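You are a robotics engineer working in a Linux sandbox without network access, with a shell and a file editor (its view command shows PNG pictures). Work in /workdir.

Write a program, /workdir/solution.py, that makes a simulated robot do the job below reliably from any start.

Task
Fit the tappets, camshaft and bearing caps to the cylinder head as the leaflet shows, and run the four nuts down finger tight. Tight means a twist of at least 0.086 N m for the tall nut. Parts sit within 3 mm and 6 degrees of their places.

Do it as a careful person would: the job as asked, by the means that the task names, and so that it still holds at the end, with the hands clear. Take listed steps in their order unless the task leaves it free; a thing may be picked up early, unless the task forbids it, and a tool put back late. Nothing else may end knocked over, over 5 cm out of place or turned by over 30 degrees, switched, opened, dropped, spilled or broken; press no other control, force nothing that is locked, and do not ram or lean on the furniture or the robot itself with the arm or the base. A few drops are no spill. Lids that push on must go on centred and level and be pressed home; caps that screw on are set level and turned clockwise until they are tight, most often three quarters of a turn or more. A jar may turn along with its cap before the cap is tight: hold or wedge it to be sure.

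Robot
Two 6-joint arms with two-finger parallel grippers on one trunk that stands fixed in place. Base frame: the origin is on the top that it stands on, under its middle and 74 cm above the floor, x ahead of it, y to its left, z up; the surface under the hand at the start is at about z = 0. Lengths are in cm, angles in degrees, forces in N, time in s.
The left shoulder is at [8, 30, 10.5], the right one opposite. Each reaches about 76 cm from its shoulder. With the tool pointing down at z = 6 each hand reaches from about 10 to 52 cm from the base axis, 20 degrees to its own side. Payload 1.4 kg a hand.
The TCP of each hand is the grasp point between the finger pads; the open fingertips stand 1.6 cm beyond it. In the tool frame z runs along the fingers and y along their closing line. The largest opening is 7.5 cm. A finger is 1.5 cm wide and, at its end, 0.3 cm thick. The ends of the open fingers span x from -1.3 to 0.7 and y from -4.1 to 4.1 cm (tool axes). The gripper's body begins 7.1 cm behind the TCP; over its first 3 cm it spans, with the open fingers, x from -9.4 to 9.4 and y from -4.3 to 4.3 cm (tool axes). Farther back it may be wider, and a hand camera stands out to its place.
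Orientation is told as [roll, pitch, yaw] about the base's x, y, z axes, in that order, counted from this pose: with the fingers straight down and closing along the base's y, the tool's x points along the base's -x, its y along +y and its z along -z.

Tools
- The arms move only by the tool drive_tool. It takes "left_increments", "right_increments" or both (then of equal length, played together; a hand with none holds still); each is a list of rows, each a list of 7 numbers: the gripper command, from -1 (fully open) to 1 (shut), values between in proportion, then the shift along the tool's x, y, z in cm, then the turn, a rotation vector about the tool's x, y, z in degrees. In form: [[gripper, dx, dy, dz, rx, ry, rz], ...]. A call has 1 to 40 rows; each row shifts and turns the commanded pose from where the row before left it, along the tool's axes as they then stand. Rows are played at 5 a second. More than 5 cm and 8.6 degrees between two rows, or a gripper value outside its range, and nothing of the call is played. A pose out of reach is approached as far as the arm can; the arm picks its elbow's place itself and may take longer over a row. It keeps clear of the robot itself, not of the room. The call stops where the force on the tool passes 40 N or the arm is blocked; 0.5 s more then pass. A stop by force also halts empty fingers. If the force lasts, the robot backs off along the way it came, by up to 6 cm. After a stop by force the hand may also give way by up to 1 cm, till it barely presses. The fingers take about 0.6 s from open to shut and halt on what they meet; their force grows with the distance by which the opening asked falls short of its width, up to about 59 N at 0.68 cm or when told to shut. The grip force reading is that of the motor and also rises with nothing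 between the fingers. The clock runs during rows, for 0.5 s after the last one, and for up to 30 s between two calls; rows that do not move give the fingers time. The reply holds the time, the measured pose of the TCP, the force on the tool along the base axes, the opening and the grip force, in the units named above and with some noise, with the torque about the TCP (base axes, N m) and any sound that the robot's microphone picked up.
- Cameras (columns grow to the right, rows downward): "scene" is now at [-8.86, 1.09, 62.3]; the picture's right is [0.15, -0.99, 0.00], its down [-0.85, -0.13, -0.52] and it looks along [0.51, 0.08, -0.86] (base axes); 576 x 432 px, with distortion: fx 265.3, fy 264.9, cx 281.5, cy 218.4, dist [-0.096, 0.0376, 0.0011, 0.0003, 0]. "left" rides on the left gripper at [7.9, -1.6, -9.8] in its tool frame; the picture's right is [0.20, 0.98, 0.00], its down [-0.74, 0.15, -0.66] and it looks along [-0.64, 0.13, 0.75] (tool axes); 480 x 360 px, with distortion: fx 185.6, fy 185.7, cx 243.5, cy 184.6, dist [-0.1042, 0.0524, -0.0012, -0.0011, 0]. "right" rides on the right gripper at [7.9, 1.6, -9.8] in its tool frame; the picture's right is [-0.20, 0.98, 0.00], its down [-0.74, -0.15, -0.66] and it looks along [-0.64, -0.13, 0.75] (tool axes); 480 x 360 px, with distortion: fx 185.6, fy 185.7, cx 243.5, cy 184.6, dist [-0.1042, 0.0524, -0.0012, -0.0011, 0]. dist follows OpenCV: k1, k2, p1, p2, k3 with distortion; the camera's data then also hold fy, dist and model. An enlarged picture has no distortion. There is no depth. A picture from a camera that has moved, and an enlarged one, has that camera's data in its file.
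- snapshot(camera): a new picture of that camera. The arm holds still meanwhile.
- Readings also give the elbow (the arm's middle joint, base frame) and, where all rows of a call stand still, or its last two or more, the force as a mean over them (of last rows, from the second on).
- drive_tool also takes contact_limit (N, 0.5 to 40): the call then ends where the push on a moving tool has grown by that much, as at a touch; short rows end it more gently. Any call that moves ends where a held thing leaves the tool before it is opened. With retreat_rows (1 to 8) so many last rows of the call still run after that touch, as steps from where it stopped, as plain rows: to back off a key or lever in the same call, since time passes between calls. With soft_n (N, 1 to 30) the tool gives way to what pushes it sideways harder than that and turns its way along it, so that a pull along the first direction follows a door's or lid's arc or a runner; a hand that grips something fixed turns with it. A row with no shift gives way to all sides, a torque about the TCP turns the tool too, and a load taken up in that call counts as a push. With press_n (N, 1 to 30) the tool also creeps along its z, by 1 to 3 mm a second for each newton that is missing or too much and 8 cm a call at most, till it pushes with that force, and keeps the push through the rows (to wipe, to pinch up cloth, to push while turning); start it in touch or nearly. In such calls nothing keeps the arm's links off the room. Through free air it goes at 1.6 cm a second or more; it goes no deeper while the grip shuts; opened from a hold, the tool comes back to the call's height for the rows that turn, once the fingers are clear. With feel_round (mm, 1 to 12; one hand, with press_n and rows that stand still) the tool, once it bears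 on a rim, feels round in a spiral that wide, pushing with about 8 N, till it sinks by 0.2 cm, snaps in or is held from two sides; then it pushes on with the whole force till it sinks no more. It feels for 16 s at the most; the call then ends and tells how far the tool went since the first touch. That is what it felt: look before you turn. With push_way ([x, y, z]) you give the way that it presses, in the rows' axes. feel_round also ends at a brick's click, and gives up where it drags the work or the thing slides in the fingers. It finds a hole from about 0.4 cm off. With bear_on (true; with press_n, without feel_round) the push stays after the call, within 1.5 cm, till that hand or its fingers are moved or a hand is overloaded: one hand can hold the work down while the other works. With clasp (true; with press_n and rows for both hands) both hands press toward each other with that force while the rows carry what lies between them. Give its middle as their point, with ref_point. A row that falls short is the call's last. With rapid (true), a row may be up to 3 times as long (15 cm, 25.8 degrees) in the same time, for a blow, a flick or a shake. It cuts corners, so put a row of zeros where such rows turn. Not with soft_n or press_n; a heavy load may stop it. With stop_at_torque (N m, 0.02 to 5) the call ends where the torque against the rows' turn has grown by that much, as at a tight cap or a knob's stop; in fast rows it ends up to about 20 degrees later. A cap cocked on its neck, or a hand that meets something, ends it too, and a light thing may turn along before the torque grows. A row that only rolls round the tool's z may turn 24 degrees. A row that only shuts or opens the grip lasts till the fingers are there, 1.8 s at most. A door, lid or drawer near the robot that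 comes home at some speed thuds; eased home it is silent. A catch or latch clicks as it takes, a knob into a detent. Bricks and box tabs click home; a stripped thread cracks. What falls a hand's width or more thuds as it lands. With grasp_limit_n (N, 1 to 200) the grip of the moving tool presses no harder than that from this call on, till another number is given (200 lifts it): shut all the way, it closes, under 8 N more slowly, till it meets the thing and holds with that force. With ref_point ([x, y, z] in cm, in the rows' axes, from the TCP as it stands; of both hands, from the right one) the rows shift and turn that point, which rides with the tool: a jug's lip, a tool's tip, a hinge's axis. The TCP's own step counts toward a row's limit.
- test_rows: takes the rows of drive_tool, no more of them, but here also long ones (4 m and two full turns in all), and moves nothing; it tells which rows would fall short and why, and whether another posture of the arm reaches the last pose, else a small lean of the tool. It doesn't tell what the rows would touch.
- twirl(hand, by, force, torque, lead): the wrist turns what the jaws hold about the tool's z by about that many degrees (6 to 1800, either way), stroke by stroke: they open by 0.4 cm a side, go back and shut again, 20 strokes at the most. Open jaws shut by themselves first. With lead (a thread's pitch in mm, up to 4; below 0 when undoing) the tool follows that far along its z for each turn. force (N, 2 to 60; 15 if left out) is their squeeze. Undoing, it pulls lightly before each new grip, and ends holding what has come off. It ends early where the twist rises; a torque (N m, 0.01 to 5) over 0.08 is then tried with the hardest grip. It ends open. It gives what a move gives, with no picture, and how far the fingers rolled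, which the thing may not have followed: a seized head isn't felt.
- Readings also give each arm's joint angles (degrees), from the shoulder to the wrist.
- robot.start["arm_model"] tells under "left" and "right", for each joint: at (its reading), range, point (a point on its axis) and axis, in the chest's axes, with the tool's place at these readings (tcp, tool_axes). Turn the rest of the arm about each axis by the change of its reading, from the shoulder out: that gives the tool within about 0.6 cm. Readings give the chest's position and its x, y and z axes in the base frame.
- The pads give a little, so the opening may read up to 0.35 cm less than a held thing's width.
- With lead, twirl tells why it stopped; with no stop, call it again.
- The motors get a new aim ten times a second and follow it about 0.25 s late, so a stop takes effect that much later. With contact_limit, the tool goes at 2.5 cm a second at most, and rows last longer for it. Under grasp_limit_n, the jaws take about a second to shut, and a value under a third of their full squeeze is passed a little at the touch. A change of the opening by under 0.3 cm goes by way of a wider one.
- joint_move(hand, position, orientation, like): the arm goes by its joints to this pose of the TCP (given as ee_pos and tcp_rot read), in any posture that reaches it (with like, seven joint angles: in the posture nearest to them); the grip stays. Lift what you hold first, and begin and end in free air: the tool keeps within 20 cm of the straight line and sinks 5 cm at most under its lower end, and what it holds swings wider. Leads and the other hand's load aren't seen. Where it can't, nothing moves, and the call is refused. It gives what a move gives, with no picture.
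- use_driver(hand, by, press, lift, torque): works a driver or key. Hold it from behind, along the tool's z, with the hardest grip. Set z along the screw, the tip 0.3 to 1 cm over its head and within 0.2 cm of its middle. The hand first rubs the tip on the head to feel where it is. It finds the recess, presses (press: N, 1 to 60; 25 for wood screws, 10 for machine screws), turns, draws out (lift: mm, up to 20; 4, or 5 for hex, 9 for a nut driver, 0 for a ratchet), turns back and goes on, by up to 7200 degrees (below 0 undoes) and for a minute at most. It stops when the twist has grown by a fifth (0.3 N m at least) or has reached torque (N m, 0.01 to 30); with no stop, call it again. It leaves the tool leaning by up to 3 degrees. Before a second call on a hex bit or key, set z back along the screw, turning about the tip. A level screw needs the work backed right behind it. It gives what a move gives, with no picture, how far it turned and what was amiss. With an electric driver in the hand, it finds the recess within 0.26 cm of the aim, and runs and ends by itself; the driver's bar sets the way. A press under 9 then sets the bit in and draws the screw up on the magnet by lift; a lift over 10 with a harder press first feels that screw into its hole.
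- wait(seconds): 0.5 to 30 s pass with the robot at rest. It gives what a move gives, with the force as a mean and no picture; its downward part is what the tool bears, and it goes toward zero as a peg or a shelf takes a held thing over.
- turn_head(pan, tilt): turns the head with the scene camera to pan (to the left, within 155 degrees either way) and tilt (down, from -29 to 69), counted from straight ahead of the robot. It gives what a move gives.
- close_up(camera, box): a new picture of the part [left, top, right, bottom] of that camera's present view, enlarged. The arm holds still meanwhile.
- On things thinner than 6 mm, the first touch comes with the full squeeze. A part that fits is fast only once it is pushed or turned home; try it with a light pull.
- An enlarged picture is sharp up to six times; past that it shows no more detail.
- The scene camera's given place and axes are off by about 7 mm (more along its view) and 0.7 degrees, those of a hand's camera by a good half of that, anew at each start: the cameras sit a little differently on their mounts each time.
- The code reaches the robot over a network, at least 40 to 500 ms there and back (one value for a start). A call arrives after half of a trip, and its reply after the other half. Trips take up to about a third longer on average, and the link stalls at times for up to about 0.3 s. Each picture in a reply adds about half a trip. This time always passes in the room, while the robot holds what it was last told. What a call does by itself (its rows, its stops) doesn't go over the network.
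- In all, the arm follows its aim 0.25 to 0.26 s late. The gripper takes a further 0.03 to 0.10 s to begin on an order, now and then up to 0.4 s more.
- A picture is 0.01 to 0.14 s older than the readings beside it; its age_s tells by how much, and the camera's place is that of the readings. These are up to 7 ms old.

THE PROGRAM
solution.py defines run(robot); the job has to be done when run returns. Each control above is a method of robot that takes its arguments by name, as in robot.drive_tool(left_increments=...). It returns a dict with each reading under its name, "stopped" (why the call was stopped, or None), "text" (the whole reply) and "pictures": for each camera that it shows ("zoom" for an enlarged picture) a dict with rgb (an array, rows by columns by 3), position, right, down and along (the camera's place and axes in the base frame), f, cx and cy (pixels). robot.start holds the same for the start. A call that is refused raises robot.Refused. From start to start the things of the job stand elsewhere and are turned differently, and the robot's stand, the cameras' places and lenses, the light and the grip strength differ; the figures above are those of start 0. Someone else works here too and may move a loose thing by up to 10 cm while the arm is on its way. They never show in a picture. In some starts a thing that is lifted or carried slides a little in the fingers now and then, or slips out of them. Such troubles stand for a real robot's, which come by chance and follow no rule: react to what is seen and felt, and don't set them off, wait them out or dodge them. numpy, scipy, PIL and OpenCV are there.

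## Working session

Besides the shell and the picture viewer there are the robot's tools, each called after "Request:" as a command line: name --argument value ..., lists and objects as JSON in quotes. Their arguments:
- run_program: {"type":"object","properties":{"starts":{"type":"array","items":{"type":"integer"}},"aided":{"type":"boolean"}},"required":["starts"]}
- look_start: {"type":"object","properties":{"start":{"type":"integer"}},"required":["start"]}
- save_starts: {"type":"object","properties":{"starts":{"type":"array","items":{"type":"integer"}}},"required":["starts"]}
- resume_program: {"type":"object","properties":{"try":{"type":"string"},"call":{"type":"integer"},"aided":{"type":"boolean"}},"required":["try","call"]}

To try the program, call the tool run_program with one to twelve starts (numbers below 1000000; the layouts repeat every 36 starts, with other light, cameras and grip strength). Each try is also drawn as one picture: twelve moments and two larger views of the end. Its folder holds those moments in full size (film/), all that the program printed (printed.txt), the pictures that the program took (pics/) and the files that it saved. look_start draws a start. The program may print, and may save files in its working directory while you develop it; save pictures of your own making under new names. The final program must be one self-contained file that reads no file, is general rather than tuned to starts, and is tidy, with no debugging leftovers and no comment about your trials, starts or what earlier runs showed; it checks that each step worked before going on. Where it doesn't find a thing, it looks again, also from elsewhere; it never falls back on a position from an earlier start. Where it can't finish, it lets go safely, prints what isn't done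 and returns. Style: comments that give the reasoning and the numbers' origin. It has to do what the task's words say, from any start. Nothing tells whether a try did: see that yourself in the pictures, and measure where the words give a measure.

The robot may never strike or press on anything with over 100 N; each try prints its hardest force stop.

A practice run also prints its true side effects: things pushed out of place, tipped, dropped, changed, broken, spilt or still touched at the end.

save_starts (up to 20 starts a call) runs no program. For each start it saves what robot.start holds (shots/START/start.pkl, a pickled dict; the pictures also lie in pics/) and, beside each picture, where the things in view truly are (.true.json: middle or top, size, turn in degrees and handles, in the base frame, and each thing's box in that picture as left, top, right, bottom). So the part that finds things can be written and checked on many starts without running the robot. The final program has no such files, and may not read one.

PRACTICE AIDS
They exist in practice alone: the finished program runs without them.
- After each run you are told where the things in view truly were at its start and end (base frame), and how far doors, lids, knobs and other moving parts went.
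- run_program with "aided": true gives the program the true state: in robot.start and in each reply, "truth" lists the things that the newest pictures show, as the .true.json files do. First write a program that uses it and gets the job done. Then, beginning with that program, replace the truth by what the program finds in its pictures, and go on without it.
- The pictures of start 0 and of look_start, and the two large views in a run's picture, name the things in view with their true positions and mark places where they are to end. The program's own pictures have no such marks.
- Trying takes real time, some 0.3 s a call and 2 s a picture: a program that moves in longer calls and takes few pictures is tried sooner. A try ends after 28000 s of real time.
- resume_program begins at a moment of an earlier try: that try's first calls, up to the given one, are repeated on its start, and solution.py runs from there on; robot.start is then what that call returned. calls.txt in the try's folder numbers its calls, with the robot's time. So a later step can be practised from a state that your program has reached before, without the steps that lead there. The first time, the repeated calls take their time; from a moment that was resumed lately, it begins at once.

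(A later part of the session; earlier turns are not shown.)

```bash
cd /workdir && cat src/c_models.py
```

```text
# ---------------------------------------------------------------- the things, as measured in close-ups (cm)

DECK, RIM, TOWER_TOP, STUD_TOP = 6.0, 7.3, 9.92, 12.98  # heights on the head above the mat
TOWER_Y, STUD_X, STUD_RADIUS = 6.0, 2.8, 0.49
BORES = {-9.6: 1.228, -2.4: 1.477, 2.4: 1.477, 9.6: 1.228}  # place along the head: radius
REST = pose((13.0, -1.0, 3.7))  # where the wooden rest holds the camshaft, in the head's axes


class Head:
    """Origin on the mat between the middle bores, y toward the black slot, the ports toward -x."""

    def __init__(self):
        self.solids = [box((-5.5, 5.5), (-11.2, 14.0), (0, 5.0)), box((-4.4, 4.4), (-12.3, 15.1), (0, 5.0))]
        for y in (-TOWER_Y, TOWER_Y):
            self.solids.append(box((-4.08, 4.08), (y - 1.07, y + 1.07), (5, TOWER_TOP - 1.16)))
            for s in (-1, 1):
                self.solids.append(box((s * 1.16, s * 4.08), (y - 1.07, y + 1.07), (5, TOWER_TOP)))
                self.solids.append(drum((s * STUD_X, y, TOWER_TOP), (s * STUD_X, y, STUD_TOP), STUD_RADIUS))
        # What also stands in a hand's way: deck, plate with its bolts, ports and the rings round the bores.
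        self.plate = box((-6, 6), (-15, 17.5), (0, 0.7))
        self.bulk = self.solids[2:] + [self.plate, box((-5.6, 5.6), (-12.4, 15.2), (0, 5.1)),
                                       box((-4.9, 4.9), (-11.8, 14.6), (0, DECK))]
        self.bulk += [drum((x, y, 0), (x, y, 1.4), 0.9, 8) for x in (-4.6, 4.6) for y in (-13.7, 16.3)]
        self.bulk += [box((-7.0, 0), (y - 2, y + 2), (0, 5.1)) for y in (-7.2, 7.2)]
        self.bulk += [drum((0, y, DECK), (0, y, RIM), r + 0.55) for y, r in BORES.items()]

    def edges(self, eye):
        e = Edges()
        e.prism([(-6.03, -15), (5.9, -15), (5.9, 17.47), (-6.03, 17.47)], 0.11, 0.7, eye, RED, None, "plate", 0.63, 0.3)
        for x in (-5.595, 5.54):
            e.line((x, -10.4, 5.04), (x, 13.2, 5.04), -x * X, ANY, "body", 0.63)
        for y in (-12.39, 15.19):
            e.line((-3.6, y, 5.04), (3.6, y, 5.04), -y * Y, ANY, "body", 0.63)
        e.prism([(-3.49, 12.11), (3.45, 12.11), (3.45, 13.89), (-3.49, 13.89)], DECK, DECK + 0.01, eye,
                DARK, DARK, "slot", 0.37, 0.15)
        for y, r in BORES.items():
            e.circle((0, y, RIM), r, DARK, f"bore {y}", 32)
            e.circle((0, y, RIM), r + 0.545, ANY, "boss", 24)
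        for y, s in itertools.product((-TOWER_Y, TOWER_Y), (-1, 1)):
            top = [(s * x, y + w, TOWER_TOP) for x, w in ((1.14, -1.085), (4.075, -1.085), (4.075, 1.085), (1.14, 1.085))]
            for i, corner in enumerate(top):
                e.line(corner, top[i - 1], X, ANY, "tower", 0.37)
            for corner in top[1:3]:
                e.line((*corner[:2], DECK + 0.3), corner, X, ANY, "tower", 0.47)
            foot = np.array([s * STUD_X, y, 0])
            e.flanks(foot + (TOWER_TOP + 0.2) * Z, foot + (STUD_TOP - 0.2) * Z, STUD_RADIUS, eye, ANY, "stud", 0.31)
            e.circle(foot + STUD_TOP * Z, 0.393, ANY, "stud top", 12)
        return e


TOOL_DOWN = np.diag([-1.0, 1.0, -1.0])
FINGER_TIP, FINGER_FRONT = 1.525, 0.624
# The hand may lean as far as the gripper's body (one way) and its camera (the other) stay off the mat.
LEANS = np.array([0, 8, 15, 22, 30, 38, -8, -15, -22, -30])


def pinch(lean, at):
    """A tool pose that closes along y, its hand leaning toward its camera, the fingertips reaching down to `at`."""
    R = about(Y, -lean) @ TOOL_DOWN
    return pose(np.add(at, 0.6 * abs(np.sin(np.radians(lean))) * Z) - R @ [0.04, 0, FINGER_TIP], R)


def yaws(step, span=360):
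    return np.array([flat_pose(0, 0, 0, yaw) for yaw in range(0, span, step)])


def plain(model):
    """The model as seen against metal or the fingers, where its outline has no green to go by."""
    twin = copy.copy(model)
    twin.outline = ANY if model.outline is NOT_GREEN else model.outline
    return twin


class Grips:
    """The tool's poses on a part (`holds`), how unwelcome each is, the part's `width` between the fingers,
    and the `turns` of the part that give as good a hold again."""

    def __init__(self, holds, efforts, width, turns):
        self.holds, self.efforts = np.array(holds), np.broadcast_to(efforts, len(holds))
        self.width, self.turns = width, np.array(turns)


def grips_from_above(points, width, turns, lies=(np.eye(4),)):
    """At points over the mat, of a part that rests there in one of the lies."""
    holds = [inv(lie) @ pinch(lean, point) for lie in lies for point in points for lean in LEANS]
    return Grips(holds, np.resize(np.abs(LEANS) / 30, len(holds)), width, turns)


def grips_all_round(middle, depth, width, turns):
    """Across a round part, from any side, the fingertips going `depth` past its middle.

    The hand can't swing through a full right angle near the mat, so a part is let go while still tilted,
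    by less than would tip it back (42 degrees for the small tappet).
    """
    holds = [pose(middle, about(Y, angle)) @ pinch(0, -depth * Z) for angle in range(-180, 180, 6)]
    return Grips(holds, 0.0, width, turns)


def grips_by_ends(middle, depth, width, period):
    """Along the axis of a part that looks the same after a turn by `period` degrees about it."""
    ways = itertools.product(range(0, period, 6), (-90, 90))
    holds = [pose(middle, about(Z, angle) @ about(X, side)) @ pinch(0, -depth * Z) for angle, side in ways]
    return Grips(holds, 0.0, width, yaws(period))


def on_floor(model, R):
    """A model turned by R, with its lowest point on the mat."""
    return pose(-(corners_of(model.solids) @ R.T)[:, 2].min() * Z, R)


# A part's model also has `lies`: its resting poses on the mat, upright first, each with the yaw after which it
# repeats; `waits`: the lies in which it may be left on its way to the head; and a `flip` that turns it over, if it
# has much the same outline that way up. Its `righting` lists the ways to deal with it once it has toppled, the best
# first: the grips, the poses in which to let go (each with the lie that it then falls into), and lies for a stop.


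class Tappet:
    """Origin in the middle of its foot, z up. The foot has the wider chamfer, and the top carries a thin disc."""

    height, top, foot_chamfer, top_chamfer = 2.6, 2.57, 0.1, 0.055

    def __init__(self, name, radius):
        self.name, self.radius = name, radius
        self.solids = [drum((0, 0, 0), (0, 0, self.height), radius)]
        self.outline = ANY  # its polished side mirrors the mat
        self.middle, self.length = self.height / 2 * Z, 4.0
        self.grips = grips_from_above([(0, 0, 1.1), (0, 0, 1.55)], 2 * radius, yaws(15))
        # High up only if need be; and its tilt shows poorly where the camera looks along its axis.
        self.grips.efforts = self.grips.efforts + np.repeat([0, 4], len(LEANS)) + np.tile(LEANS < -10, 2)
        self.flip = pose(self.height * Z, about(Y, 180))
        self.lies = [(np.eye(4), 0), (on_floor(self, about(Y, 90)), 360), (self.flip, 0)]
        self.waits = [np.eye(4)]

    def righting(self, T):
        """Out of a tight spot it is first taken by its ends, and out of a bore by what stands out of that."""
        stand, side = [(on_floor(self, about(Y, tilt)), np.eye(4)) for tilt in (0, 10, 18, 26)], self.lies[1][0]
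        return [(grips_all_round(self.middle, 0.75, 2 * self.radius, yaws(15)), stand, [side]),
                (grips_by_ends(self.middle, 0.3, self.height, 12), [(side, side)], [side]),
                (grips_all_round(self.middle + 0.6 * T[2, 2] * Z, 0.35, 2 * self.radius, yaws(15)), stand, [side])]

    def edges(self, eye):
        e, r = Edges(), self.radius
        e.flanks(0.25 * Z, (self.top - 0.2) * Z, r, eye, ANY, "flank", 0.15)

        def facing(out):
            return out @ eye > r

        for z, inward, chamfer in ((0.0, 1, self.foot_chamfer), (self.top, -1, self.top_chamfer)):
            e.circle((z + inward * chamfer) * Z, r, ANY, "shoulder", 40, keep=facing)
            if (z - eye[2]) * inward > 0:
                e.circle(z * Z, r - chamfer, ANY, "end", 40)
        if eye[2] > self.top:  # the large one's disc is as bright as its top, so only the step on the near side shows
            e.circle(self.height * Z, r - 0.295, ANY, "disc", 36, keep=facing if r > 1.3 else None)
        return e


class Nut:
    """Origin in the middle of its foot, z up, two flats facing y."""

    name, height, across, hole = "nut", 1.4, 1.7, 0.528

    def __init__(self):
        self.corners = ring_points((0, 0, 0), self.across / np.sqrt(3), 6)
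        self.solids = [Solid(np.r_[self.corners, self.corners + self.height * Z])]
        self.outline = BRASS
        self.middle, self.length = self.height / 2 * Z, 2.5
        self.grips = grips_from_above([(0, 0, 0.35)], self.across, yaws(60))
        self.lies = [(np.eye(4), 60), (on_floor(self, about(X, 90)), 180)]
        self.waits, self.flip = [np.eye(4)], None

    def righting(self, T):
        """On its side it shows its corners to the fingers. Either face may come up."""
        stand = [(on_floor(self, about(Y, face + tilt)), np.eye(4)) for face in (0, 180) for tilt in (0, 10, 18, 26)]
        side = self.lies[1][0]
        return [(grips_all_round(self.middle, 0.45, self.across + 0.15, yaws(30)), stand, [side]),
                (grips_by_ends(self.middle, 0.3, self.height, 60), [(side, side)], [side])]

    def edges(self, eye):
        e = Edges()
        e.prism(self.corners[:, :2], 0, self.height, eye, self.outline, ANY, "hex", 0.12)
        if not 0 <= eye[2] <= self.height:
            e.circle(self.height * (eye[2] > 0) * Z, self.hole, ANY, "hole", 20)
        return e


class Cap:
    """Origin in the middle of its foot, z up, x through both holes."""

    name, height, length, width, hole, arch = "cap", 1.8, 8.15, 2.19, 0.55, 1.13

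    def __init__(self):
        self.solids = [box((-self.length / 2, self.length / 2), (-self.width / 2, self.width / 2), (0, self.height))]
        self.outline = NOT_GREEN
        self.middle = self.height / 2 * Z
        # Beside the arch, for the camshaft's collars leave the fingers no room in the middle.
        self.grips = grips_from_above([(-2.5, 0, 0.45), (2.3, 0, 0.45)], self.width, yaws(180))
        self.flip = pose(self.height * Z, about(X, 180))
        self.lies = [(np.eye(4), 180), (on_floor(self, about(X, 90)), 360), (self.flip, 180)]
        self.waits = [np.eye(4)]

    def righting(self, T):
        """Too long to be gripped by its ends, it is rolled sideways past its tipping point, a face at a time."""
        roll = 90 * round(np.degrees(np.arctan2(T[2, 1], T[2, 2])) / 90)
        lie, on_side = on_floor(self, about(X, roll)), roll % 180 != 0
        lie = pose(-apply(lie, self.middle) * [1, 1, 0]) @ lie
        grips = grips_from_above([(-1.8, 0, 0.9), (1.8, 0, 0.9)], self.height if on_side else self.width, [np.eye(4)],
                                 yaws(180) @ lie)
        # It tips over at 39 degrees from its side and at 51 from its back.
        steps = [-np.sign(roll) * 53] if on_side else [-61, 61] if roll else [0]
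        ends = [tuple(on_floor(self, about(X, roll + by)) for by in (step, 90 * np.sign(step))) for step in steps]
        return [(grips, ends, [lie])]

    def edges(self, eye):
        a, b = self.length / 2, self.width / 2
        e = Edges()
        e.prism([(-a, -b), (a, -b), (a, b), (-a, b)], 0, self.height, eye, self.outline, ANY, "block", 0.23)
        e.drop(lambda p: (np.abs(p[:, 0]) < self.arch + 0.1) & (p[:, 2] < 0.1))
        if abs(eye[1]) > b:
            e.circle((0, np.sign(eye[1]) * b, 0), self.arch, ANY, "arch", 36, Y, keep=lambda out: out[:, 2] > 0.1)
        if eye[2] < 0:
            for x in (-self.arch, self.arch):
                e.line((x, 0.1 - b, 0), (x, b - 0.1, 0), X, ANY, "groove", 0.15)
        if not 0 <= eye[2] <= self.height:
            for x in (-STUD_X, STUD_X):
                e.circle((x, 0, self.height * (eye[2] > 0)), self.hole, ANY, "hole", 20)
        return e


class Camshaft:
    """Origin on its axis midway between the journals, y toward the sprocket, the noses up to either side."""

    name, weight, weight_at = "camshaft", 5.3, 2 * Y  # newtons
    shaft, journal, collar, heel, sprocket = 0.89, 1.1, 1.465, 1.345, 2.75  # radii
    tail, wheel, half_journal, half_lobe, collar_out = -10.85, (12.75, 13.25), 1.2, 0.6, 1.41
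    nose, nose_out = 0.55, 1.39  # the radius of a lobe's nose, and its middle's distance from the axis
    lobes = {-9.6: -70, -2.4: 70, 2.4: -70, 9.6: 70}  # place: the nose's angle from upright

    def __init__(self):
        self.solids = [drum(self.tail * Y, 13.4 * Y, self.shaft), drum(*np.outer(self.wheel, Y), self.sprocket)]
        self.solids += [drum((y - self.half_journal) * Y, (y + self.half_journal) * Y, self.journal) for y in (-TOWER_Y, TOWER_Y)]
        self.collars = [TOWER_Y - self.collar_out, TOWER_Y + self.collar_out]
        self.solids += [drum((y - 0.12) * Y, (y + 0.12) * Y, self.collar - 0.03) for y in self.collars]
        self.profiles = [self.profile(y, angle) for y, angle in self.lobes.items()]
        self.solids += [Solid(np.r_[p[::2] - self.half_lobe * Y, p[::2] + self.half_lobe * Y]) for p, _ in self.profiles]
        self.outline = NOT_GREEN
        # On the bare shaft between the middle lobes, from any side and either way round.
        # The more the hand leans, the farther on its tips go, to keep the fingers' edges off both lobes.
        ways = list(itertools.product(range(-180, 180, 10), (-90, 90), (10, 17, 25, 35)))
        holds = [pose(R=about(Y, roll) @ about(Z, yaw)) @ pinch(lean, (lean / 20 - 1, 0, -0.8)) for roll, yaw, lean in ways]
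        self.grips = Grips(holds, [abs(lean - 17) / 30 for _, _, lean in ways], 2 * self.shaft, [np.eye(4)])
        self.middle, self.length = Y, 24.3
        self.lies, self.flip = [(self.on_mat(0), 360)], None
        # It stays put in any roll that has the round back of its last lobe on the mat.
        self.waits = [self.on_mat(roll) for roll in range(-50, 91, 20)]

    def on_mat(self, roll):
        """On the mat it rests on its sprocket and its last lobe."""
        low = -(self.profiles[0][0] @ about(Y, roll)[2]).min()
        slope = (self.sprocket - low) / (self.wheel[0] + 9.6)
        return pose((low + 9.6 * slope) * Z, turn(slope * X) @ about(Y, roll))

    def profile(self, y, angle):
        """Points round a lobe and their outward directions: heel, flank, nose, flank."""
        flank = np.arccos((self.heel - self.nose) / self.nose_out)
        angles = np.r_[np.linspace(flank, 2 * np.pi - flank, 22), [-flank] * 3, np.linspace(-flank, flank, 8), [flank] * 3]
        out = np.c_[np.sin(angles), 0 * angles, np.cos(angles)]
        share = np.r_[[0] * 22, 0.25, 0.5, 0.75, [1] * 8, 0.75, 0.5, 0.25][:, None]
        points = (1 - share) * self.heel * out + share * (self.nose_out * Z + self.nose * out)
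        return y * Y + points @ about(Y, angle).T, out @ about(Y, angle).T

    def edges(self, eye):
        e = Edges()

        def facing(out):
            return out @ eye > self.collar

        e.flanks((self.tail + 0.2) * Y, self.wheel[0] * Y, self.shaft, eye, self.outline, "shaft", 0.3)
        for y in (-TOWER_Y, TOWER_Y):
            e.flanks((y - 1) * Y, (y + 1) * Y, self.journal, eye, self.outline, "journal", 0.2)
        for side in (-1, 1):
            e.circle((side * self.half_journal - TOWER_Y) * Y, self.journal, ANY, "journal end", 24, Y, facing)
        for y in self.collars:
            e.circle((y + 0.045 * np.sign(y - eye[1])) * Y, self.collar, ANY, "collar", 30, Y, facing)
        for points, out in self.profiles:
            lit = ((eye - points) * out).sum(1)
            for end in (-self.half_lobe, self.half_lobe):
                seen = (lit > 0) | ((eye[1] - points[0, 1] - end) * end > 0)
                e.add(points[seen] + end * Y, np.cross(Y, out[seen]), -out[seen], ANY, "lobe end")
            for i in np.flatnonzero(lit * np.roll(lit, 1) < 0):
                p = (points[i] * lit[i - 1] - points[i - 1] * lit[i]) / (lit[i - 1] - lit[i])
                e.line(p - 0.45 * Y, p + 0.45 * Y, -out[i], self.outline, "lobe side", 0.149)
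        return e


def rest_solids():
    """The wooden rest in the head's axes: a bolted board and two blocks with cheeks."""
    solids = [box((-3.2, 3.2), (-8, 8), (-3.7, -2.5))]
    for y in (-TOWER_Y, TOWER_Y):
        solids.append(box((-2.3, 2.3), (y - 0.7, y + 0.7), (-3.7, -1.15)))
        solids += [box((s * 1.2, s * 2.3), (y - 0.7, y + 0.7), (-3.7, 0.0)) for s in (-1, 1)]
    return moved(solids, REST)


class Leaflet:
    """A card that leans back over its foot. Origin under its middle, the printed side toward -x."""

    width, depth, height, ridge = 42.0, 19.3, 26.5, 5.0

    def __init__(self):
        w, d = self.width / 2, self.depth / 2
        self.solids = [Solid([(x, y, z) for y in (-w, w) for x, z in ((-d, 0), (d, 0), (self.ridge, self.height))])]

    def edges(self, eye):
        w, d = self.width / 2, self.depth / 2
        e = Edges()
        e.line((-d, -w, 0), (-d, w, 0), Z, BRIGHT, "foot", 1.0)
        e.line((self.ridge, -w, self.height), (self.ridge, w, self.height), -Z, BRIGHT, "ridge", 1.0)
        for s in (-1, 1):
            e.line((-d, s * w, 0), (self.ridge, s * w, self.height), -s * Y, BRIGHT, "side", 0.7)
        return e


# Cross-sections of a finger in the tool's axes: z, x of its slanting back edge, thickness.
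FINGER = np.array([(FINGER_TIP, -0.55, 0.29), (-1.0, -2.7, 0.75), (-3.0, -4.6, 1.55), (-5.0, -8.0, 2.6),
                   (-5.9, -9.4, 2.7), (-6.7, -9.4, 2.7)])


class Fingers:
    """Both fingers at an opening, in the tool's axes."""

    def __init__(self, opening):
        self.half = opening / 2
        self.solids = []
        self.screens = [Solid([(x, s * (self.half + y), z) for z, back, thick in FINGER[i:i + 2]
                               for x in (back, FINGER_FRONT) for y in (0, thick)])
                        for s in (-1, 1) for i in range(len(FINGER) - 1)]

    def edges(self, eye):
        e = Edges()
        for s in (-1, 1):
            def stretch(a, b, inner, start, end, n):
                a, b = (np.array([x, s * (self.half + y), z]) for x, y, z in (a, b))
                e.add(a + np.linspace(start, end, n)[:, None] * (b - a), unit(b - a), inner, DARK, "finger")
            stretch((FINGER_FRONT, 0.29, 1.5), (FINGER_FRONT, 0.618, -0.3), -s * Y, 0.2, 0.9, 10)
            stretch((FINGER_FRONT, 0.407, -0.3), (FINGER_FRONT, 2.175, -4.5), -s * Y, 0.25, 0.8, 16)
            stretch((FINGER_FRONT, 0.1, FINGER_TIP), (FINGER_FRONT, 0.25, FINGER_TIP), -Z, 0.2, 0.8, 3)
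            if s * eye[1] < self.half - 0.3:
                stretch((-0.5, 0.006, 1.6), (-2.7, 0.046, -1.0), X, 0.15, 0.9, 12)
                stretch((0.7, 0.006, FINGER_TIP), (-0.5, 0.006, FINGER_TIP), -Z, 0.2, 0.7, 5)
        return e
```

```bash
cd /workdir && cat devtail.py inj2.py t16.py t35.py t38.py ev.py
```

```text
# ---- development tail (not part of the final program)
import pickle as _pickle, time as _time, os as _os, traceback as _tb
cv2.setNumThreads(1)
np.set_printoptions(precision=2,suppress=True,linewidth=220,floatmode='fixed',sign=' ')
_log=open('dev.txt','w'); _print=print
def print(*a,**k):
    _print(*a,file=_log,flush=True)
    if a and str(a[0]).startswith(('Not done','All parts','real ','The hands')): _print(str(a[0])[:200])
def _pack(r):
    r=dict(r)
    if r.get('pictures'):
        r['pictures']={k:dict(p,rgb=cv2.imencode('.png',np.asarray(p['rgb']),[cv2.IMWRITE_PNG_COMPRESSION,1])[1]) for k,p in r['pictures'].items()}
    return r
class Recorder:
    def __init__(s,robot):
        s._robot=robot; s.start=robot.start; s.Refused=robot.Refused; s.count=0; s.things={}; s.last=robot.start; s.truth=robot.start.get('truth') or []; s.alltruth=list(s.truth)
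        s.file=open('log.pkl','wb'); s.put(('start',{},_pack(robot.start)))
    def put(s,x): _pickle.dump(x,s.file); s.file.flush()
    def __getattr__(s,name):
        f=getattr(s._robot,name)
        def call(**kw):
            r=f(**kw); s.count+=1; s.put((name,kw,_pack(r)))
            if r.get('pictures') and 'truth' in r: s.truth=r['truth']; s.alltruth+=r['truth']
            if 'time_s' in r: s.last=r
            if name=='drive_tool' and s.extra(): print('  ',s.count,'!!',s.extra())
            return r
        return call
    def extra(s): return [l for l in s.last['text'].split('\n') if l and not l.startswith(('time_s','left_','right_','chest','head pan')) and 'allow a turn' not in l]
def _note(s,*a,truth=None):
    t=''
    if truth is not None:
        m=apply(truth.pose,truth.model.middle)
        t=[(t['name'][:7],t['centre'],t['yaw'],t['tilt']) for t in s.robot.truth if truth.model.name.split()[-1] in t['name'] and np.linalg.norm(np.array(t['centre'])-m)<2.2]
    print(s.robot.count,'t%.0f'%s.robot.last['time_s'],*['%.2f'%x if isinstance(x,float) else x for x in a],t,flush=True)
def _shown(s,view,model,fit,screens,note='',guess=None):
    name=getattr(model,'name',type(model).__name__)
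    s.robot.put(('fit',s.robot.count,dict(name=name,note=note,T=fit.T,pose=view.pose,score=fit.score,count=fit.count,screens=[(x.corners,x.planes) for x in screens],plain=getattr(model,'outline',None) is ANY)))
    if name=='Head': guess=s.head
    g=''
    if guess is not None:
        d=gap(guess,view.pose@fit.T); g='%s %s'%(d[:3],np.degrees(d[3:]))
    print('    ',s.robot.count,view.eye.name,'sees',name,note,'%.2f'%fit.score,fit.count,g)
def _say(s,arm,what,T=None,twist=False):
    e='' if T is None else 'err %s %s'%((arm.tool()-T)[:3,3],np.degrees(gap(T,arm.tool())[3:]))
    if twist: e+=' twist %.3f M %s'%(np.linalg.solve(arm.chain.jacobian(arm.q).T,STIFFNESS*(arm.aim-arm.q))[5]/100,arm.moment)
    print('  ',s.robot.count,what,e,'F',arm.force.round(0),'op',arm.opening,s.robot.last[arm.side+'_finger_force'])
def _surveyed(s):
    s.note('survey: missing',[m.name for m in s.missing()],'head',s.head[:2,3],yaw_of(s.head[:3,0]),'cpu',_time.process_time())
    for p in s.parts:
        if p.place: continue
        m=apply(p.pose,p.model.middle); T=[t for t in s.robot.alltruth if p.model.name.split()[-1] in t['name'] and (p.model.name.split()[0] in t['name'])]
        t=min(T,key=lambda t:np.linalg.norm(m-t['centre'])) if T else None
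        print('     ',p.model.name,m,'yaw %.0f tilt %.0f'%(yaw_of(p.pose[:3,1]),angle_between(p.pose[:3,2],Z)),t and (m-t['centre'],t['yaw'],t['tilt']))
def _troubled(s):
    s.note('TROUBLE at',[f.name for f in _tb.extract_tb(__import__('sys').exc_info()[2])][1:],[(a.side,a.tool()[:3,3]) for a in s.arms.values()])
Cell.note=_note; Cell.shown=_shown; Cell.say=_say; Cell.surveyed=_surveyed; Cell.troubled=_troubled
_run=run
def run(robot):
    t=_time.time()
    try: _run(Recorder(robot))
    finally: print('real %.0f cpu %.0f'%(_time.time()-t,_time.process_time()))


# ---- dev: open the fingers on the way, to practise finding fallen parts
import zlib as _z
_ONLY=None; _DROPS=1; _CHANCE=0.6; _SKIP_NUTS=True; _SEED=0
_carry=Handler.carry
def carry(s,arm,part,held):
    if not hasattr(s,'dice'): s.dice=np.random.default_rng(_z.crc32(np.asarray(s.robot.start['pictures']['scene']['rgb']).tobytes())+_SEED); s.tried={}
    if arm.load is None:
        key=sum(bool(p.place) for p in s.parts); n=s.tried.get(key,0)
        arm.fuse=n<_DROPS and s.dice.random()<_CHANCE
        arm.dice=s.dice; arm.what=part.model.name; s.tried[key]=n+1
        if arm.fuse and _DROPS>1: s.setbacks=0; s.doubted=[]
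    _carry(s,arm,part,held)
Handler.carry=carry
_travel=Arm.travel
def travel(s,goal,solids,margin=1.5,step=3.5):
    if s.load is None or not getattr(s,'fuse',False): return _travel(s,goal,solids,margin,step)
    s.fuse=False; way=s.route(goal,solids,margin)
    if way is None: raise Trouble('no way')
    q=np.r_[[s.aim],way_of([s.aim,*s.aims_for(way)])]
    T=s.chain.tool(q); d=np.array([gap(a,b) for a,b in zip(T,T[1:])])
    rows=np.r_[0,np.cumsum(np.maximum(np.linalg.norm(d[:,:3],axis=1)/3.3,np.degrees(np.linalg.norm(d[:,3:],axis=1))/8))]
    k=min(s.dice.uniform(1,11),rows[-1]-0.5*s.dice.random()); at=[np.searchsorted(rows,min(r,rows[-1])) for r in np.r_[np.arange(0.9,k,0.9),k,k+1]]
    load,s.load=s.load,None
    s.drive(list(q[at]),[0]*(len(at)-1)+[s.opening+1.6],step)
    s.aim=s.aim-(s.command(s.q)-s.q); s.weight=0.0
    print('   INJECT drop',s.what,'at',s.tool()[:3,3],'row %.1f of %.1f'%(k,rows[-1]),flush=True)
    s.drive([s.aim]*3,[0]*3); s.load=load
    raise Trouble("a part slipped out of the fingers")
Arm.travel=travel
def run_down(s,nut): nut.tight=True
if _SKIP_NUTS: Fitter.run_down=run_down
_init=Job.__init__
def init(s,robot):
    _init(s,robot)
    if _ONLY: s.places=[p for p in s.places if any(w in p.name for w in _ONLY)]
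Job.__init__=init
from dev import *
G=load_src('i'); globals().update(G)
def cell(n):
    r=FakeRobot(n); c=Planner(r); v=c.eyes['scene'].develop(r.start['pictures']['scene'])
    fit=head_in(v,c.head_model); c.calibration=Calibration(c.eyes,levelled(v.pose@fit.T)); c.mat=mat_in(v)
    M={'large bright tappet':c.large,'small black tappet':c.small,'tall nut':c.nut,'bearing cap':c.cap,'camshaft':c.camshaft}
    seen=[]
    for cam in ('scene','left','right'):
      for t in json.load(open(f'shots/{n}/pics/000_{cam}.true.json'))['things']:
        if t['centre'] in seen: continue
        seen.append(t['centre'])
        if t['name']=='leaflet': c.leaflet=flat_pose(*t['centre'][:2],0,t['yaw']+90)
        elif t['name']=='camshaft':
            if t['centre'][2]>3.5: T=c.head@REST@flat_pose(0,0,0,0)
            else: T=lying(c.camshaft,c.camshaft.on_mat(t['tilt']*SG),t['yaw']+90,t['centre'])
            c.parts.append(Part(c.camshaft,T)); c.ct=t
        elif t['name'] in M: c.parts.append(Part(M[t['name']],flat_pose(*t['centre'][:2],0,t['yaw']+90)))
    return c
SG=1
if __name__=='__main__':
  for n in map(int,sys.argv[1:]):
    c=cell(n); t0=time.time(); out=[]
    steps=[(c.large,[pose((0,y,6.45)) for y in (-2.4,2.4)]),(c.small,[pose((0,y,6.45)) for y in (-9.6,9.6)]),(c.camshaft,[pose((0,0,10))]),(c.cap,[pose((0,y,10)) for y in (-6,6)]),(c.nut,[pose((x,y,12.6)) for x in (-2.8,2.8) for y in (-6,6)])]
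    for m,places in steps:
        while places:
            P=[p for p in c.parts if p.model is m and not p.fitted]
            if not P: c.parts.append(Part(m,c.head@places.pop())); c.parts[-1].fitted=True; out.append('?'); continue
            goals=[c.head@p for p in places]
            mv=[(c.plan(p,goals),p) for p in P]; mv=[x for x in mv if x[0]]
            if mv: move,p=min(mv,key=lambda x:x[0].cost)
            else: move,p=None,P[0]
            if not move or move.cost>2*MOVE+2:
                lies=[m.on_mat(r) for r in range(-50,91,20)] if m is c.camshaft else [np.eye(4)]
                move=c.plan(p,goals,c.slots(p,200 if m is c.camshaft else 50,lies))
            if not move: out.append(m.name[:3]+' NONE'); p.rests=c.head@places.pop(); p.fitted=True; continue
            out.append('%s%s%.1f%s'%(m.name[:3],move.arm.side[0].upper(),move.cost,'>' if move.goal is None else ''))
            p.rests=move.end
            if move.goal is not None: places.pop(move.goal); p.fitted=True
    print(n,c.head[:2,3].round(),'%.0f'%yaw_of(c.head[:3,0]),' '.join(out),'%.0fs'%(time.time()-t0),flush=True)
from t16 import *
c=cell(13); c.unknown=[]
for a in c.arms.values(): a.q=parked(a)
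c.parts=[p for p in c.parts if p.model not in (c.large,c.small,c.camshaft)]
for m,ys in ((c.large,(-2.4,2.4)),(c.small,(-9.6,9.6))):
    for y in ys: c.parts.append(Part(m,c.head@pose((0,y,6))))
cam=c.camshaft
for roll in (139,-139):
  T=lying(cam,cam.on_mat(roll),-1+yaw_of(c.head[:3,0]),apply(c.head,(8.23,-2.1,0))); p=Part(cam,T); c.parts.append(p)
  print(roll,p.middle)
  for depth in (0.8,0.6,0.4):
   for op in (NARROW,0.5):
    ways=list(itertools.product(range(-180,180,5),(-90,90),(0,10,17,25,35)))
    holds=np.array([pose(R=about(Y, r) @ about(Z, yaw)) @ pinch(lean, (lean / 20 - 1, 0, -depth)) for r, yaw, lean in ways])
    out=[]
    for arm in c.arms.values():
        tools=T@holds; k=reach_costs(arm,tools); ok=np.isfinite(k)
        g=arm.gaps(arm.posture(tools[ok]),c.obstacles(arm,p),cam.grips.width+op,tips=0.8)
        r=room_costs(arm,tools[ok],cam.grips.width+op,c.obstacles(arm,p))
        out.append((arm.side,ok.sum(),g.max().round(2),np.array(ways)[ok][g.argmax()],np.isfinite(r).sum()))
    print(depth,op,out)
  c.parts.pop()
from rl import *
class R:
    def __init__(s,st): s.start=st
def offline(run):
    calls,fits=load(run); c=Seeker(R(unpack(calls[0][2])))
    f=[f for f in fits if f['name']=='Head' and f['score']>0.7][-1]
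    c.calibration=Calibration(c.eyes,levelled(f['pose']@f['T'])); c.note=lambda *a,**k:print('  ',*a)
    c.shown=lambda v,m,fit,s,note='',g=None:print('     ',note,fit.count,apply(v.pose@fit.T,m.middle),'%.0f'%yaw_of((v.pose@fit.T)[:3,1]))
    for m,ys in ((c.large,(-2.4,2.4)),(c.small,(-9.6,9.6))):
        for y in ys: c.parts.append(Part(m,c.head@pose((0,y,6))))
    return c,calls,fits
if __name__=='__main__':
  imgs=[]
  for run,n in (('019:11',622),('018:0',198),('018:0',187),('020:13',228),('020:13',235),('019:5',397)):
    c,calls,fits=offline(run)
    if not calls[n][2].get('pictures'): print(run,n,'none'); continue
    v=view_at(calls,n); f=[f for f in fits if f['n']>=n][0]; v.pose=f['pose']; v.fingers=[]
    t=time.time(); m,_,g=c.striped_candidates(v)
    print(run,n,calls[n][0],'%.1fs'%(time.time()-t),'%.2f'%m,len(g),g and apply(g[0],Y),[(t['centre'],t['yaw'],t['tilt']) for t in calls[n][2]['truth'] if t['name']=='camshaft'])
    if g: imgs.append(draw(v,plain(c.camshaft),inv(v.pose)@g[0],c.screens(v),0.9,G))
  sheet('v/a.png',imgs,3)
"""ev.py 019 : drops and setbacks of a batch"""
import sys,glob,os,re
for d in sorted(glob.glob('/workdir/runs/%s_start*'%sys.argv[1]),key=lambda d:int(d.split('start')[1])):
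    if len(sys.argv)>2 and d.split('start')[1] not in sys.argv[2:]: continue
    f=d+'/dev.txt' if os.path.exists(d+'/dev.txt') else d+'/printed.txt'
    print('==',os.path.basename(d)); last=None; k=0; n='0'
    for l in open(f):
        m=re.match(r'\s*(\d+) ',l)
        if m: n=m.group(1)
        if 'slipped out' in l and last and 'INJECT' in last: continue
        if re.search('INJECT|Setback|confirmed|Traceback|Error|All parts|Not done',l) or ('!!' in l and 'torque grew' not in l):
            l=l.strip()[:150]
            if l!=last:
                k+=1
                if k<16: print('  ',n,l)
            last=l
```

```bash
cd /workdir && python3 ev.py 021 17; grep -n "" runs/021_start17/dev.txt | grep -v "sees" | head -120
```

```text
== 021_start17
   117 INJECT drop camshaft at [ 23.77 -19.12  14.93] row 3.3 of 30.8
   160 Setback: no hand can bring the camshaft.
   184 184 t264 confirmed [ 15.95 -22.85   2.01] 172.51 [('camshaf', [16.2, -22.9, 2.1], 126.0, 173)]
   207 Setback: no hand can bring the camshaft.
   232 232 t349 confirmed [ 15.70 -22.91   2.01] 172.30 [('camshaf', [16.2, -22.9, 2.1], 126.0, 173)]
   255 Setback: no hand can bring the camshaft.
   281 281 t438 confirmed [ 16.04 -22.86   1.99] 171.91 [('camshaf', [16.2, -22.9, 2.1], 126.0, 173)]
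   305 Setback: no hand can bring the camshaft.
   332 332 t526 confirmed [ 16.05 -22.89   2.07] 171.41 [('camshaf', [16.2, -22.9, 2.1], 126.0, 173)]
   355 Setback: no hand can bring the camshaft.
   383 383 t614 confirmed [ 15.82 -22.92   2.11] 171.52 [('camshaf', [16.2, -22.9, 2.1], 126.0, 173)]
   407 Setback: no hand can bring the camshaft.
   437 437 t703 confirmed [ 15.92 -22.89   2.13] 171.54 [('camshaf', [16.2, -22.9, 2.1], 126.0, 173)]
   475 Setback: no hand can bring the camshaft.
   475 Not done: the camshaft is not fitted.
59:93 t120 viewpoint right 472 ['nut'] 
60:100 t130 viewpoint left 282 ['nut'] 
62:105 t136 survey: missing [] head [ 32.34 -16.93] 45.21 cpu 32.99 
63:      cap [ 54.78 -19.39   0.87] yaw -134 tilt 0 (array([-0.12, -0.09, -0.03]), -134.0, 0)
64:      cap [ 29.66  12.40   0.80] yaw 162 tilt 0 (array([-0.14, -0.20, -0.10]), 161.0, 0)
65:      small tappet [ -4.39 -13.06   1.25] yaw 90 tilt 0 (array([ 0.01, -0.36, -0.05]), 97.0, 0)
66:      large tappet [ 14.50   8.99   1.29] yaw 90 tilt 0 (array([-0.20, -0.31, -0.01]), 20.0, 0)
67:      small tappet [ 56.35 -42.31   1.23] yaw 90 tilt 0 (array([ 0.15, -0.11, -0.07]), -172.0, 0)
68:      large tappet [ 55.04 -28.35   1.31] yaw 90 tilt 0 (array([-0.06, -0.05,  0.01]), -79.0, 0)
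69:      nut [ 30.15 -35.90   0.71] yaw 115 tilt 0 (array([ 0.05, -0.20,  0.01]), -65.0, 0)
70:      nut [ 18.29   5.15   0.70] yaw 106 tilt 0 (array([-0.11, -0.25,  0.00]), -133.0, 0)
71:      nut [ 22.29   6.76   0.70] yaw 130 tilt 0 (array([-0.11, -0.24,  0.00]), -169.0, 0)
72:      camshaft [ 17.73 -22.40   1.85] yaw -57 tilt 9 (array([-0.07,  0.00, -0.15]), 123.0, 10)
73:      nut [ 54.50 -49.21   0.67] yaw 94 tilt 0 (array([ 0.10,  0.09, -0.03]), 34.0, 0)
74:107 t136 move camshaft right 4.62 [ 17.18 -21.56   1.78] the camshaft lean 26.02 [ 39.00 -17.00 141.00  63.00  77.00 -84.00] [ 26.00 -18.00 125.00  45.00 101.00  71.00] 
77:   114 down err [-0.09 -0.06  0.00] [-0.55  0.19  0.37] F [ 1.00 -0.00  1.00] op 3.41 0.0
78:   115 shut err [-0.06 -0.03 -0.06] [-0.34  0.16  0.43] F [ 1.00 -1.00  2.00] op 1.74 56.3
79:   116 lifted  F [-0.00  1.00 -9.00] op 1.72 56.3
81:   INJECT drop camshaft at [ 23.77 -19.12  14.93] row 3.3 of 30.8
82:Setback: a part slipped out of the fingers.
83:120 t156 TROUBLE at ['step', 'fit_next', 'bring', 'insert', 'travel'] [('left', array([ 25.78,  37.04,  16.55])), ('right', array([ 23.79, -19.15,  14.94]))] 
129:156 t208 viewpoint right 468 ['nut'] 
131:160 t212 survey: missing [] head [ 32.34 -16.93] 45.21 cpu 58.11 
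132:      cap [ 29.66  12.39   0.80] yaw 162 tilt 0 (array([-0.14, -0.21, -0.10]), 161.0, 0)
133:      cap [ 54.78 -19.39   0.87] yaw -134 tilt 0 (array([-0.12, -0.09, -0.03]), -134.0, 0)
134:      small tappet [ -4.39 -13.06   1.26] yaw 90 tilt 0 (array([ 0.01, -0.36, -0.04]), 97.0, 0)
135:      large tappet [ 14.51   8.99   1.29] yaw 90 tilt 0 (array([-0.19, -0.31, -0.01]), 20.0, 0)
136:      small tappet [ 56.35 -42.31   1.23] yaw 90 tilt 0 (array([ 0.15, -0.11, -0.07]), -172.0, 0)
137:      large tappet [ 55.04 -28.35   1.30] yaw 90 tilt 0 (array([-0.06, -0.05,  0.00]), -79.0, 0)
138:      nut [ 30.15 -35.90   0.71] yaw 115 tilt 0 (array([ 0.05, -0.20,  0.01]), -65.0, 0)
139:      nut [ 18.29   5.15   0.70] yaw 106 tilt 0 (array([-0.11, -0.25,  0.00]), -133.0, 0)
140:      nut [ 22.29   6.76   0.70] yaw 130 tilt 0 (array([-0.11, -0.24,  0.00]), -169.0, 0)
141:      camshaft [ 16.11 -22.97   1.86] yaw -53 tilt 172 (array([-0.09, -0.07, -0.24]), 126.0, 173)
142:      nut [ 54.37 -49.31   0.46] yaw 94 tilt 1 (array([-0.03, -0.01, -0.24]), 34.0, 0)
143:Setback: no hand can bring the camshaft.
144:160 t212 TROUBLE at ['step', 'fit_next'] [('left', array([ 25.76,  36.99,  16.50])), ('right', array([ 26.39, -36.87,  16.32]))] 
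204:184 t264 confirmed [ 15.95 -22.85   2.01] 172.51 [('camshaf', [16.2, -22.9, 2.1], 126.0, 173)]
205:188 t270 patches (array([-17.81,  -0.35,   1.20]), np.float64(135.1), np.float64(9.9)) 
214:202 t295 viewpoint right 468 ['nut'] 
218:207 t300 survey: missing [] head [ 32.34 -16.93] 45.21 cpu 114.00 
219:      cap [ 29.66  12.40   0.80] yaw 162 tilt 0 (array([-0.14, -0.20, -0.10]), 161.0, 0)
220:      cap [ 54.78 -19.39   0.87] yaw -134 tilt 0 (array([-0.12, -0.09, -0.03]), -134.0, 0)
221:      small tappet [ -4.40 -13.06   1.26] yaw 90 tilt 0 (array([ 0.00, -0.36, -0.04]), 97.0, 0)
222:      large tappet [ 14.52   8.99   1.29] yaw 90 tilt 0 (array([-0.18, -0.31, -0.01]), 20.0, 0)
223:      small tappet [ 56.35 -42.31   1.22] yaw 90 tilt 0 (array([ 0.15, -0.11, -0.08]), -172.0, 0)
224:      nut [ 30.15 -35.90   0.71] yaw 115 tilt 0 (array([ 0.05, -0.20,  0.01]), -65.0, 0)
225:      large tappet [ 55.04 -28.35   1.30] yaw 90 tilt 0 (array([-0.06, -0.05,  0.00]), -79.0, 0)
226:      nut [ 22.29   6.76   0.71] yaw 130 tilt 0 (array([-0.11, -0.24,  0.01]), -169.0, 0)
227:      nut [ 18.29   5.15   0.70] yaw 106 tilt 0 (array([-0.11, -0.25,  0.00]), -133.0, 0)
228:      camshaft [ 15.95 -22.85   2.01] yaw -53 tilt 173 (array([-0.25,  0.05, -0.09]), 126.0, 173)
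229:      nut [ 53.68 -49.58   0.36] yaw 92 tilt 0 (array([-0.72, -0.28, -0.34]), 34.0, 0)
230:Setback: no hand can bring the camshaft.
231:207 t300 TROUBLE at ['step', 'fit_next'] [('left', array([ 25.86,  37.03,  16.71])), ('right', array([ 26.31, -36.88,  15.91]))] 
292:232 t349 confirmed [ 15.70 -22.91   2.01] 172.30 [('camshaf', [16.2, -22.9, 2.1], 126.0, 173)]
293:236 t356 patches (array([-17.80,  -0.37,   1.20]), np.float64(135.4), np.float64(9.9)) 
302:250 t380 viewpoint right 470 ['nut'] 
304:255 t385 survey: missing [] head [ 32.34 -16.93] 45.21 cpu 165.47 
305:      cap [ 29.66  12.39   0.81] yaw 162 tilt 0 (array([-0.14, -0.21, -0.09]), 161.0, 0)
306:      cap [ 54.78 -19.39   0.87] yaw -134 tilt 0 (array([-0.12, -0.09, -0.03]), -134.0, 0)
307:      small tappet [ -4.40 -13.06   1.26] yaw 90 tilt 0 (array([ 0.00, -0.36, -0.04]), 97.0, 0)
308:      large tappet [ 14.51   8.99   1.30] yaw 90 tilt 0 (array([-0.19, -0.31, -0.00]), 20.0, 0)
309:      small tappet [ 56.35 -42.31   1.23] yaw 90 tilt 0 (array([ 0.15, -0.11, -0.07]), -172.0, 0)
310:      large tappet [ 55.05 -28.36   1.30] yaw 90 tilt 0 (array([-0.05, -0.06, -0.00]), -79.0, 0)
311:      nut [ 30.15 -35.90   0.71] yaw 115 tilt 0 (array([ 0.05, -0.20,  0.01]), -65.0, 0)
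312:      nut [ 18.29   5.15   0.70] yaw 106 tilt 0 (array([-0.11, -0.25,  0.00]), -133.0, 0)
313:      nut [ 22.29   6.76   0.71] yaw 131 tilt 0 (array([-0.11, -0.24,  0.01]), -169.0, 0)
314:      camshaft [ 15.70 -22.91   2.01] yaw -53 tilt 172 (array([-0.50, -0.01, -0.09]), 126.0, 173)
315:      nut [ 53.79 -49.64   0.57] yaw 95 tilt 0 (array([-0.61, -0.34, -0.13]), 34.0, 0)
316:Setback: no hand can bring the camshaft.
317:255 t385 TROUBLE at ['step', 'fit_next'] [('left', array([ 25.73,  36.93,  16.53])), ('right', array([ 26.27, -36.80,  16.30]))] 
379:281 t438 confirmed [ 16.04 -22.86   1.99] 171.91 [('camshaf', [16.2, -22.9, 2.1], 126.0, 173)]
380:285 t444 patches (array([-17.80,  -0.36,   1.20]), np.float64(135.0), np.float64(9.9)) 
389:299 t468 viewpoint right 471 ['nut'] 
391:305 t474 survey: missing [] head [ 32.34 -16.93] 45.21 cpu 220.01 
392:      cap [ 29.66  12.40   0.80] yaw 162 tilt 0 (array([-0.14, -0.20, -0.10]), 161.0, 0)
393:      cap [ 54.78 -19.39   0.87] yaw -134 tilt 0 (array([-0.12, -0.09, -0.03]), -134.0, 0)
394:      small tappet [ -4.40 -13.06   1.26] yaw 90 tilt 0 (array([ 0.00, -0.36, -0.04]), 97.0, 0)
395:      large tappet [ 14.51   8.99   1.30] yaw 90 tilt 0 (array([-0.19, -0.31, -0.00]), 20.0, 0)
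396:      small tappet [ 56.35 -42.31   1.22] yaw 90 tilt 0 (array([ 0.15, -0.11, -0.08]), -172.0, 0)
397:      large tappet [ 55.04 -28.36   1.30] yaw 90 tilt 0 (array([-0.06, -0.06,  0.00]), -79.0, 0)
398:      nut [ 30.15 -35.90   0.71] yaw 115 tilt 0 (array([ 0.05, -0.20,  0.01]), -65.0, 0)
399:      nut [ 18.29   5.15   0.70] yaw 106 tilt 0 (array([-0.11, -0.25,  0.00]), -133.0, 0)
400:      nut [ 22.29   6.76   0.70] yaw 130 tilt 0 (array([-0.11, -0.24,  0.00]), -169.0, 0)
401:      camshaft [ 16.04 -22.86   1.99] yaw -54 tilt 172 (array([-0.16,  0.04, -0.11]), 126.0, 173)
402:      nut [ 53.51 -49.41   0.52] yaw 92 tilt 0 (array([-0.89, -0.11, -0.18]), 34.0, 0)
403:Setback: no hand can bring the camshaft.
404:305 t474 TROUBLE at ['step', 'fit_next'] [('left', array([ 25.90,  37.09,  16.44])), ('right', array([ 26.41, -36.86,  16.07]))] 
467:332 t526 confirmed [ 16.05 -22.89   2.07] 171.41 [('camshaf', [16.2, -22.9, 2.1], 126.0, 173)]
468:336 t531 patches (array([-17.80,  -0.36,   1.20]), np.float64(135.6), np.float64(9.9)) 
477:350 t556 viewpoint right 467 ['nut'] 
479:355 t560 survey: missing [] head [ 32.34 -16.93] 45.21 cpu 274.32 
480:      cap [ 29.66  12.40   0.80] yaw 162 tilt 0 (array([-0.14, -0.20, -0.10]), 161.0, 0)
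481:      cap [ 54.78 -19.38   0.87] yaw -134 tilt 0 (array([-0.12, -0.08, -0.03]), -134.0, 0)
482:      large tappet [ 14.51   8.99   1.29] yaw 90 tilt 0 (array([-0.19, -0.31, -0.01]), 20.0, 0)
483:      small tappet [ -4.39 -13.06   1.26] yaw 90 tilt 0 (array([ 0.01, -0.36, -0.04]), 97.0, 0)
484:      small tappet [ 56.35 -42.30   1.23] yaw 90 tilt 0 (array([ 0.15, -0.10, -0.07]), -172.0, 0)
485:      nut [ 30.16 -35.90   0.71] yaw 115 tilt 0 (array([ 0.06, -0.20,  0.01]), -65.0, 0)
486:      large tappet [ 55.04 -28.35   1.31] yaw 90 tilt 0 (array([-0.06, -0.05,  0.01]), -79.0, 0)
487:      nut [ 18.29   5.15   0.70] yaw 106 tilt 0 (array([-0.11, -0.25,  0.00]), -133.0, 0)
488:      nut [ 22.29   6.76   0.70] yaw 130 tilt 0 (array([-0.11, -0.24,  0.00]), -169.0, 0)
489:      camshaft [ 16.05 -22.89   2.07] yaw -54 tilt 171 (array([-0.15,  0.01, -0.03]), 126.0, 173)
490:      nut [ 53.89 -49.65   0.55] yaw 154 tilt 0 (array([-0.51, -0.35, -0.15]), 34.0, 0)
491:Setback: no hand can bring the camshaft.
492:355 t560 TROUBLE at ['step', 'fit_next'] [('left', array([ 25.88,  37.05,  16.32])), ('right', array([ 26.31, -36.75,  16.31]))] 
556:383 t614 confirmed [ 15.82 -22.92   2.11] 171.52 [('camshaf', [16.2, -22.9, 2.1], 126.0, 173)]
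557:387 t620 patches (array([-17.79,  -0.36,   1.20]), np.float64(135.8), np.float64(9.8)) 
566:402 t646 viewpoint right 468 ['nut'] 
568:407 t650 survey: missing [] head [ 32.33 -16.93] 45.21 cpu 329.47 
569:      cap [ 29.66  12.39   0.80] yaw 162 tilt 0 (array([-0.14, -0.21, -0.10]), 161.0, 0)
570:      cap [ 54.77 -19.39   0.87] yaw -134 tilt 0 (array([-0.13, -0.09, -0.03]), -134.0, 0)
571:      large tappet [ 14.50   8.99   1.30] yaw 90 tilt 0 (array([-0.20, -0.31, -0.00]), 20.0, 0)
572:      small tappet [ -4.40 -13.06   1.26] yaw 90 tilt 0 (array([ 0.00, -0.36, -0.04]), 97.0, 0)
573:      small tappet [ 56.34 -42.31   1.22] yaw 90 tilt 0 (array([ 0.14, -0.11, -0.08]), -172.0, 0)
574:      large tappet [ 55.04 -28.35   1.30] yaw 90 tilt 0 (array([-0.06, -0.05,  0.00]), -79.0, 0)
575:      nut [ 30.15 -35.90   0.71] yaw 115 tilt 0 (array([ 0.05, -0.20,  0.01]), -65.0, 0)
576:      nut [ 22.29   6.76   0.70] yaw 131 tilt 0 (array([-0.11, -0.24,  0.00]), -169.0, 0)
577:      nut [ 18.29   5.15   0.70] yaw 106 tilt 0 (array([-0.11, -0.25,  0.00]), -133.0, 0)
578:      camshaft [ 15.82 -22.92   2.11] yaw -53 tilt 172 (array([-0.38, -0.02,  0.01]), 126.0, 173)
579:      nut [ 53.17 -49.16   0.58] yaw 88 tilt 0 (array([-1.23,  0.14, -0.12]), 34.0, 0)
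580:Setback: no hand can bring the camshaft.
```

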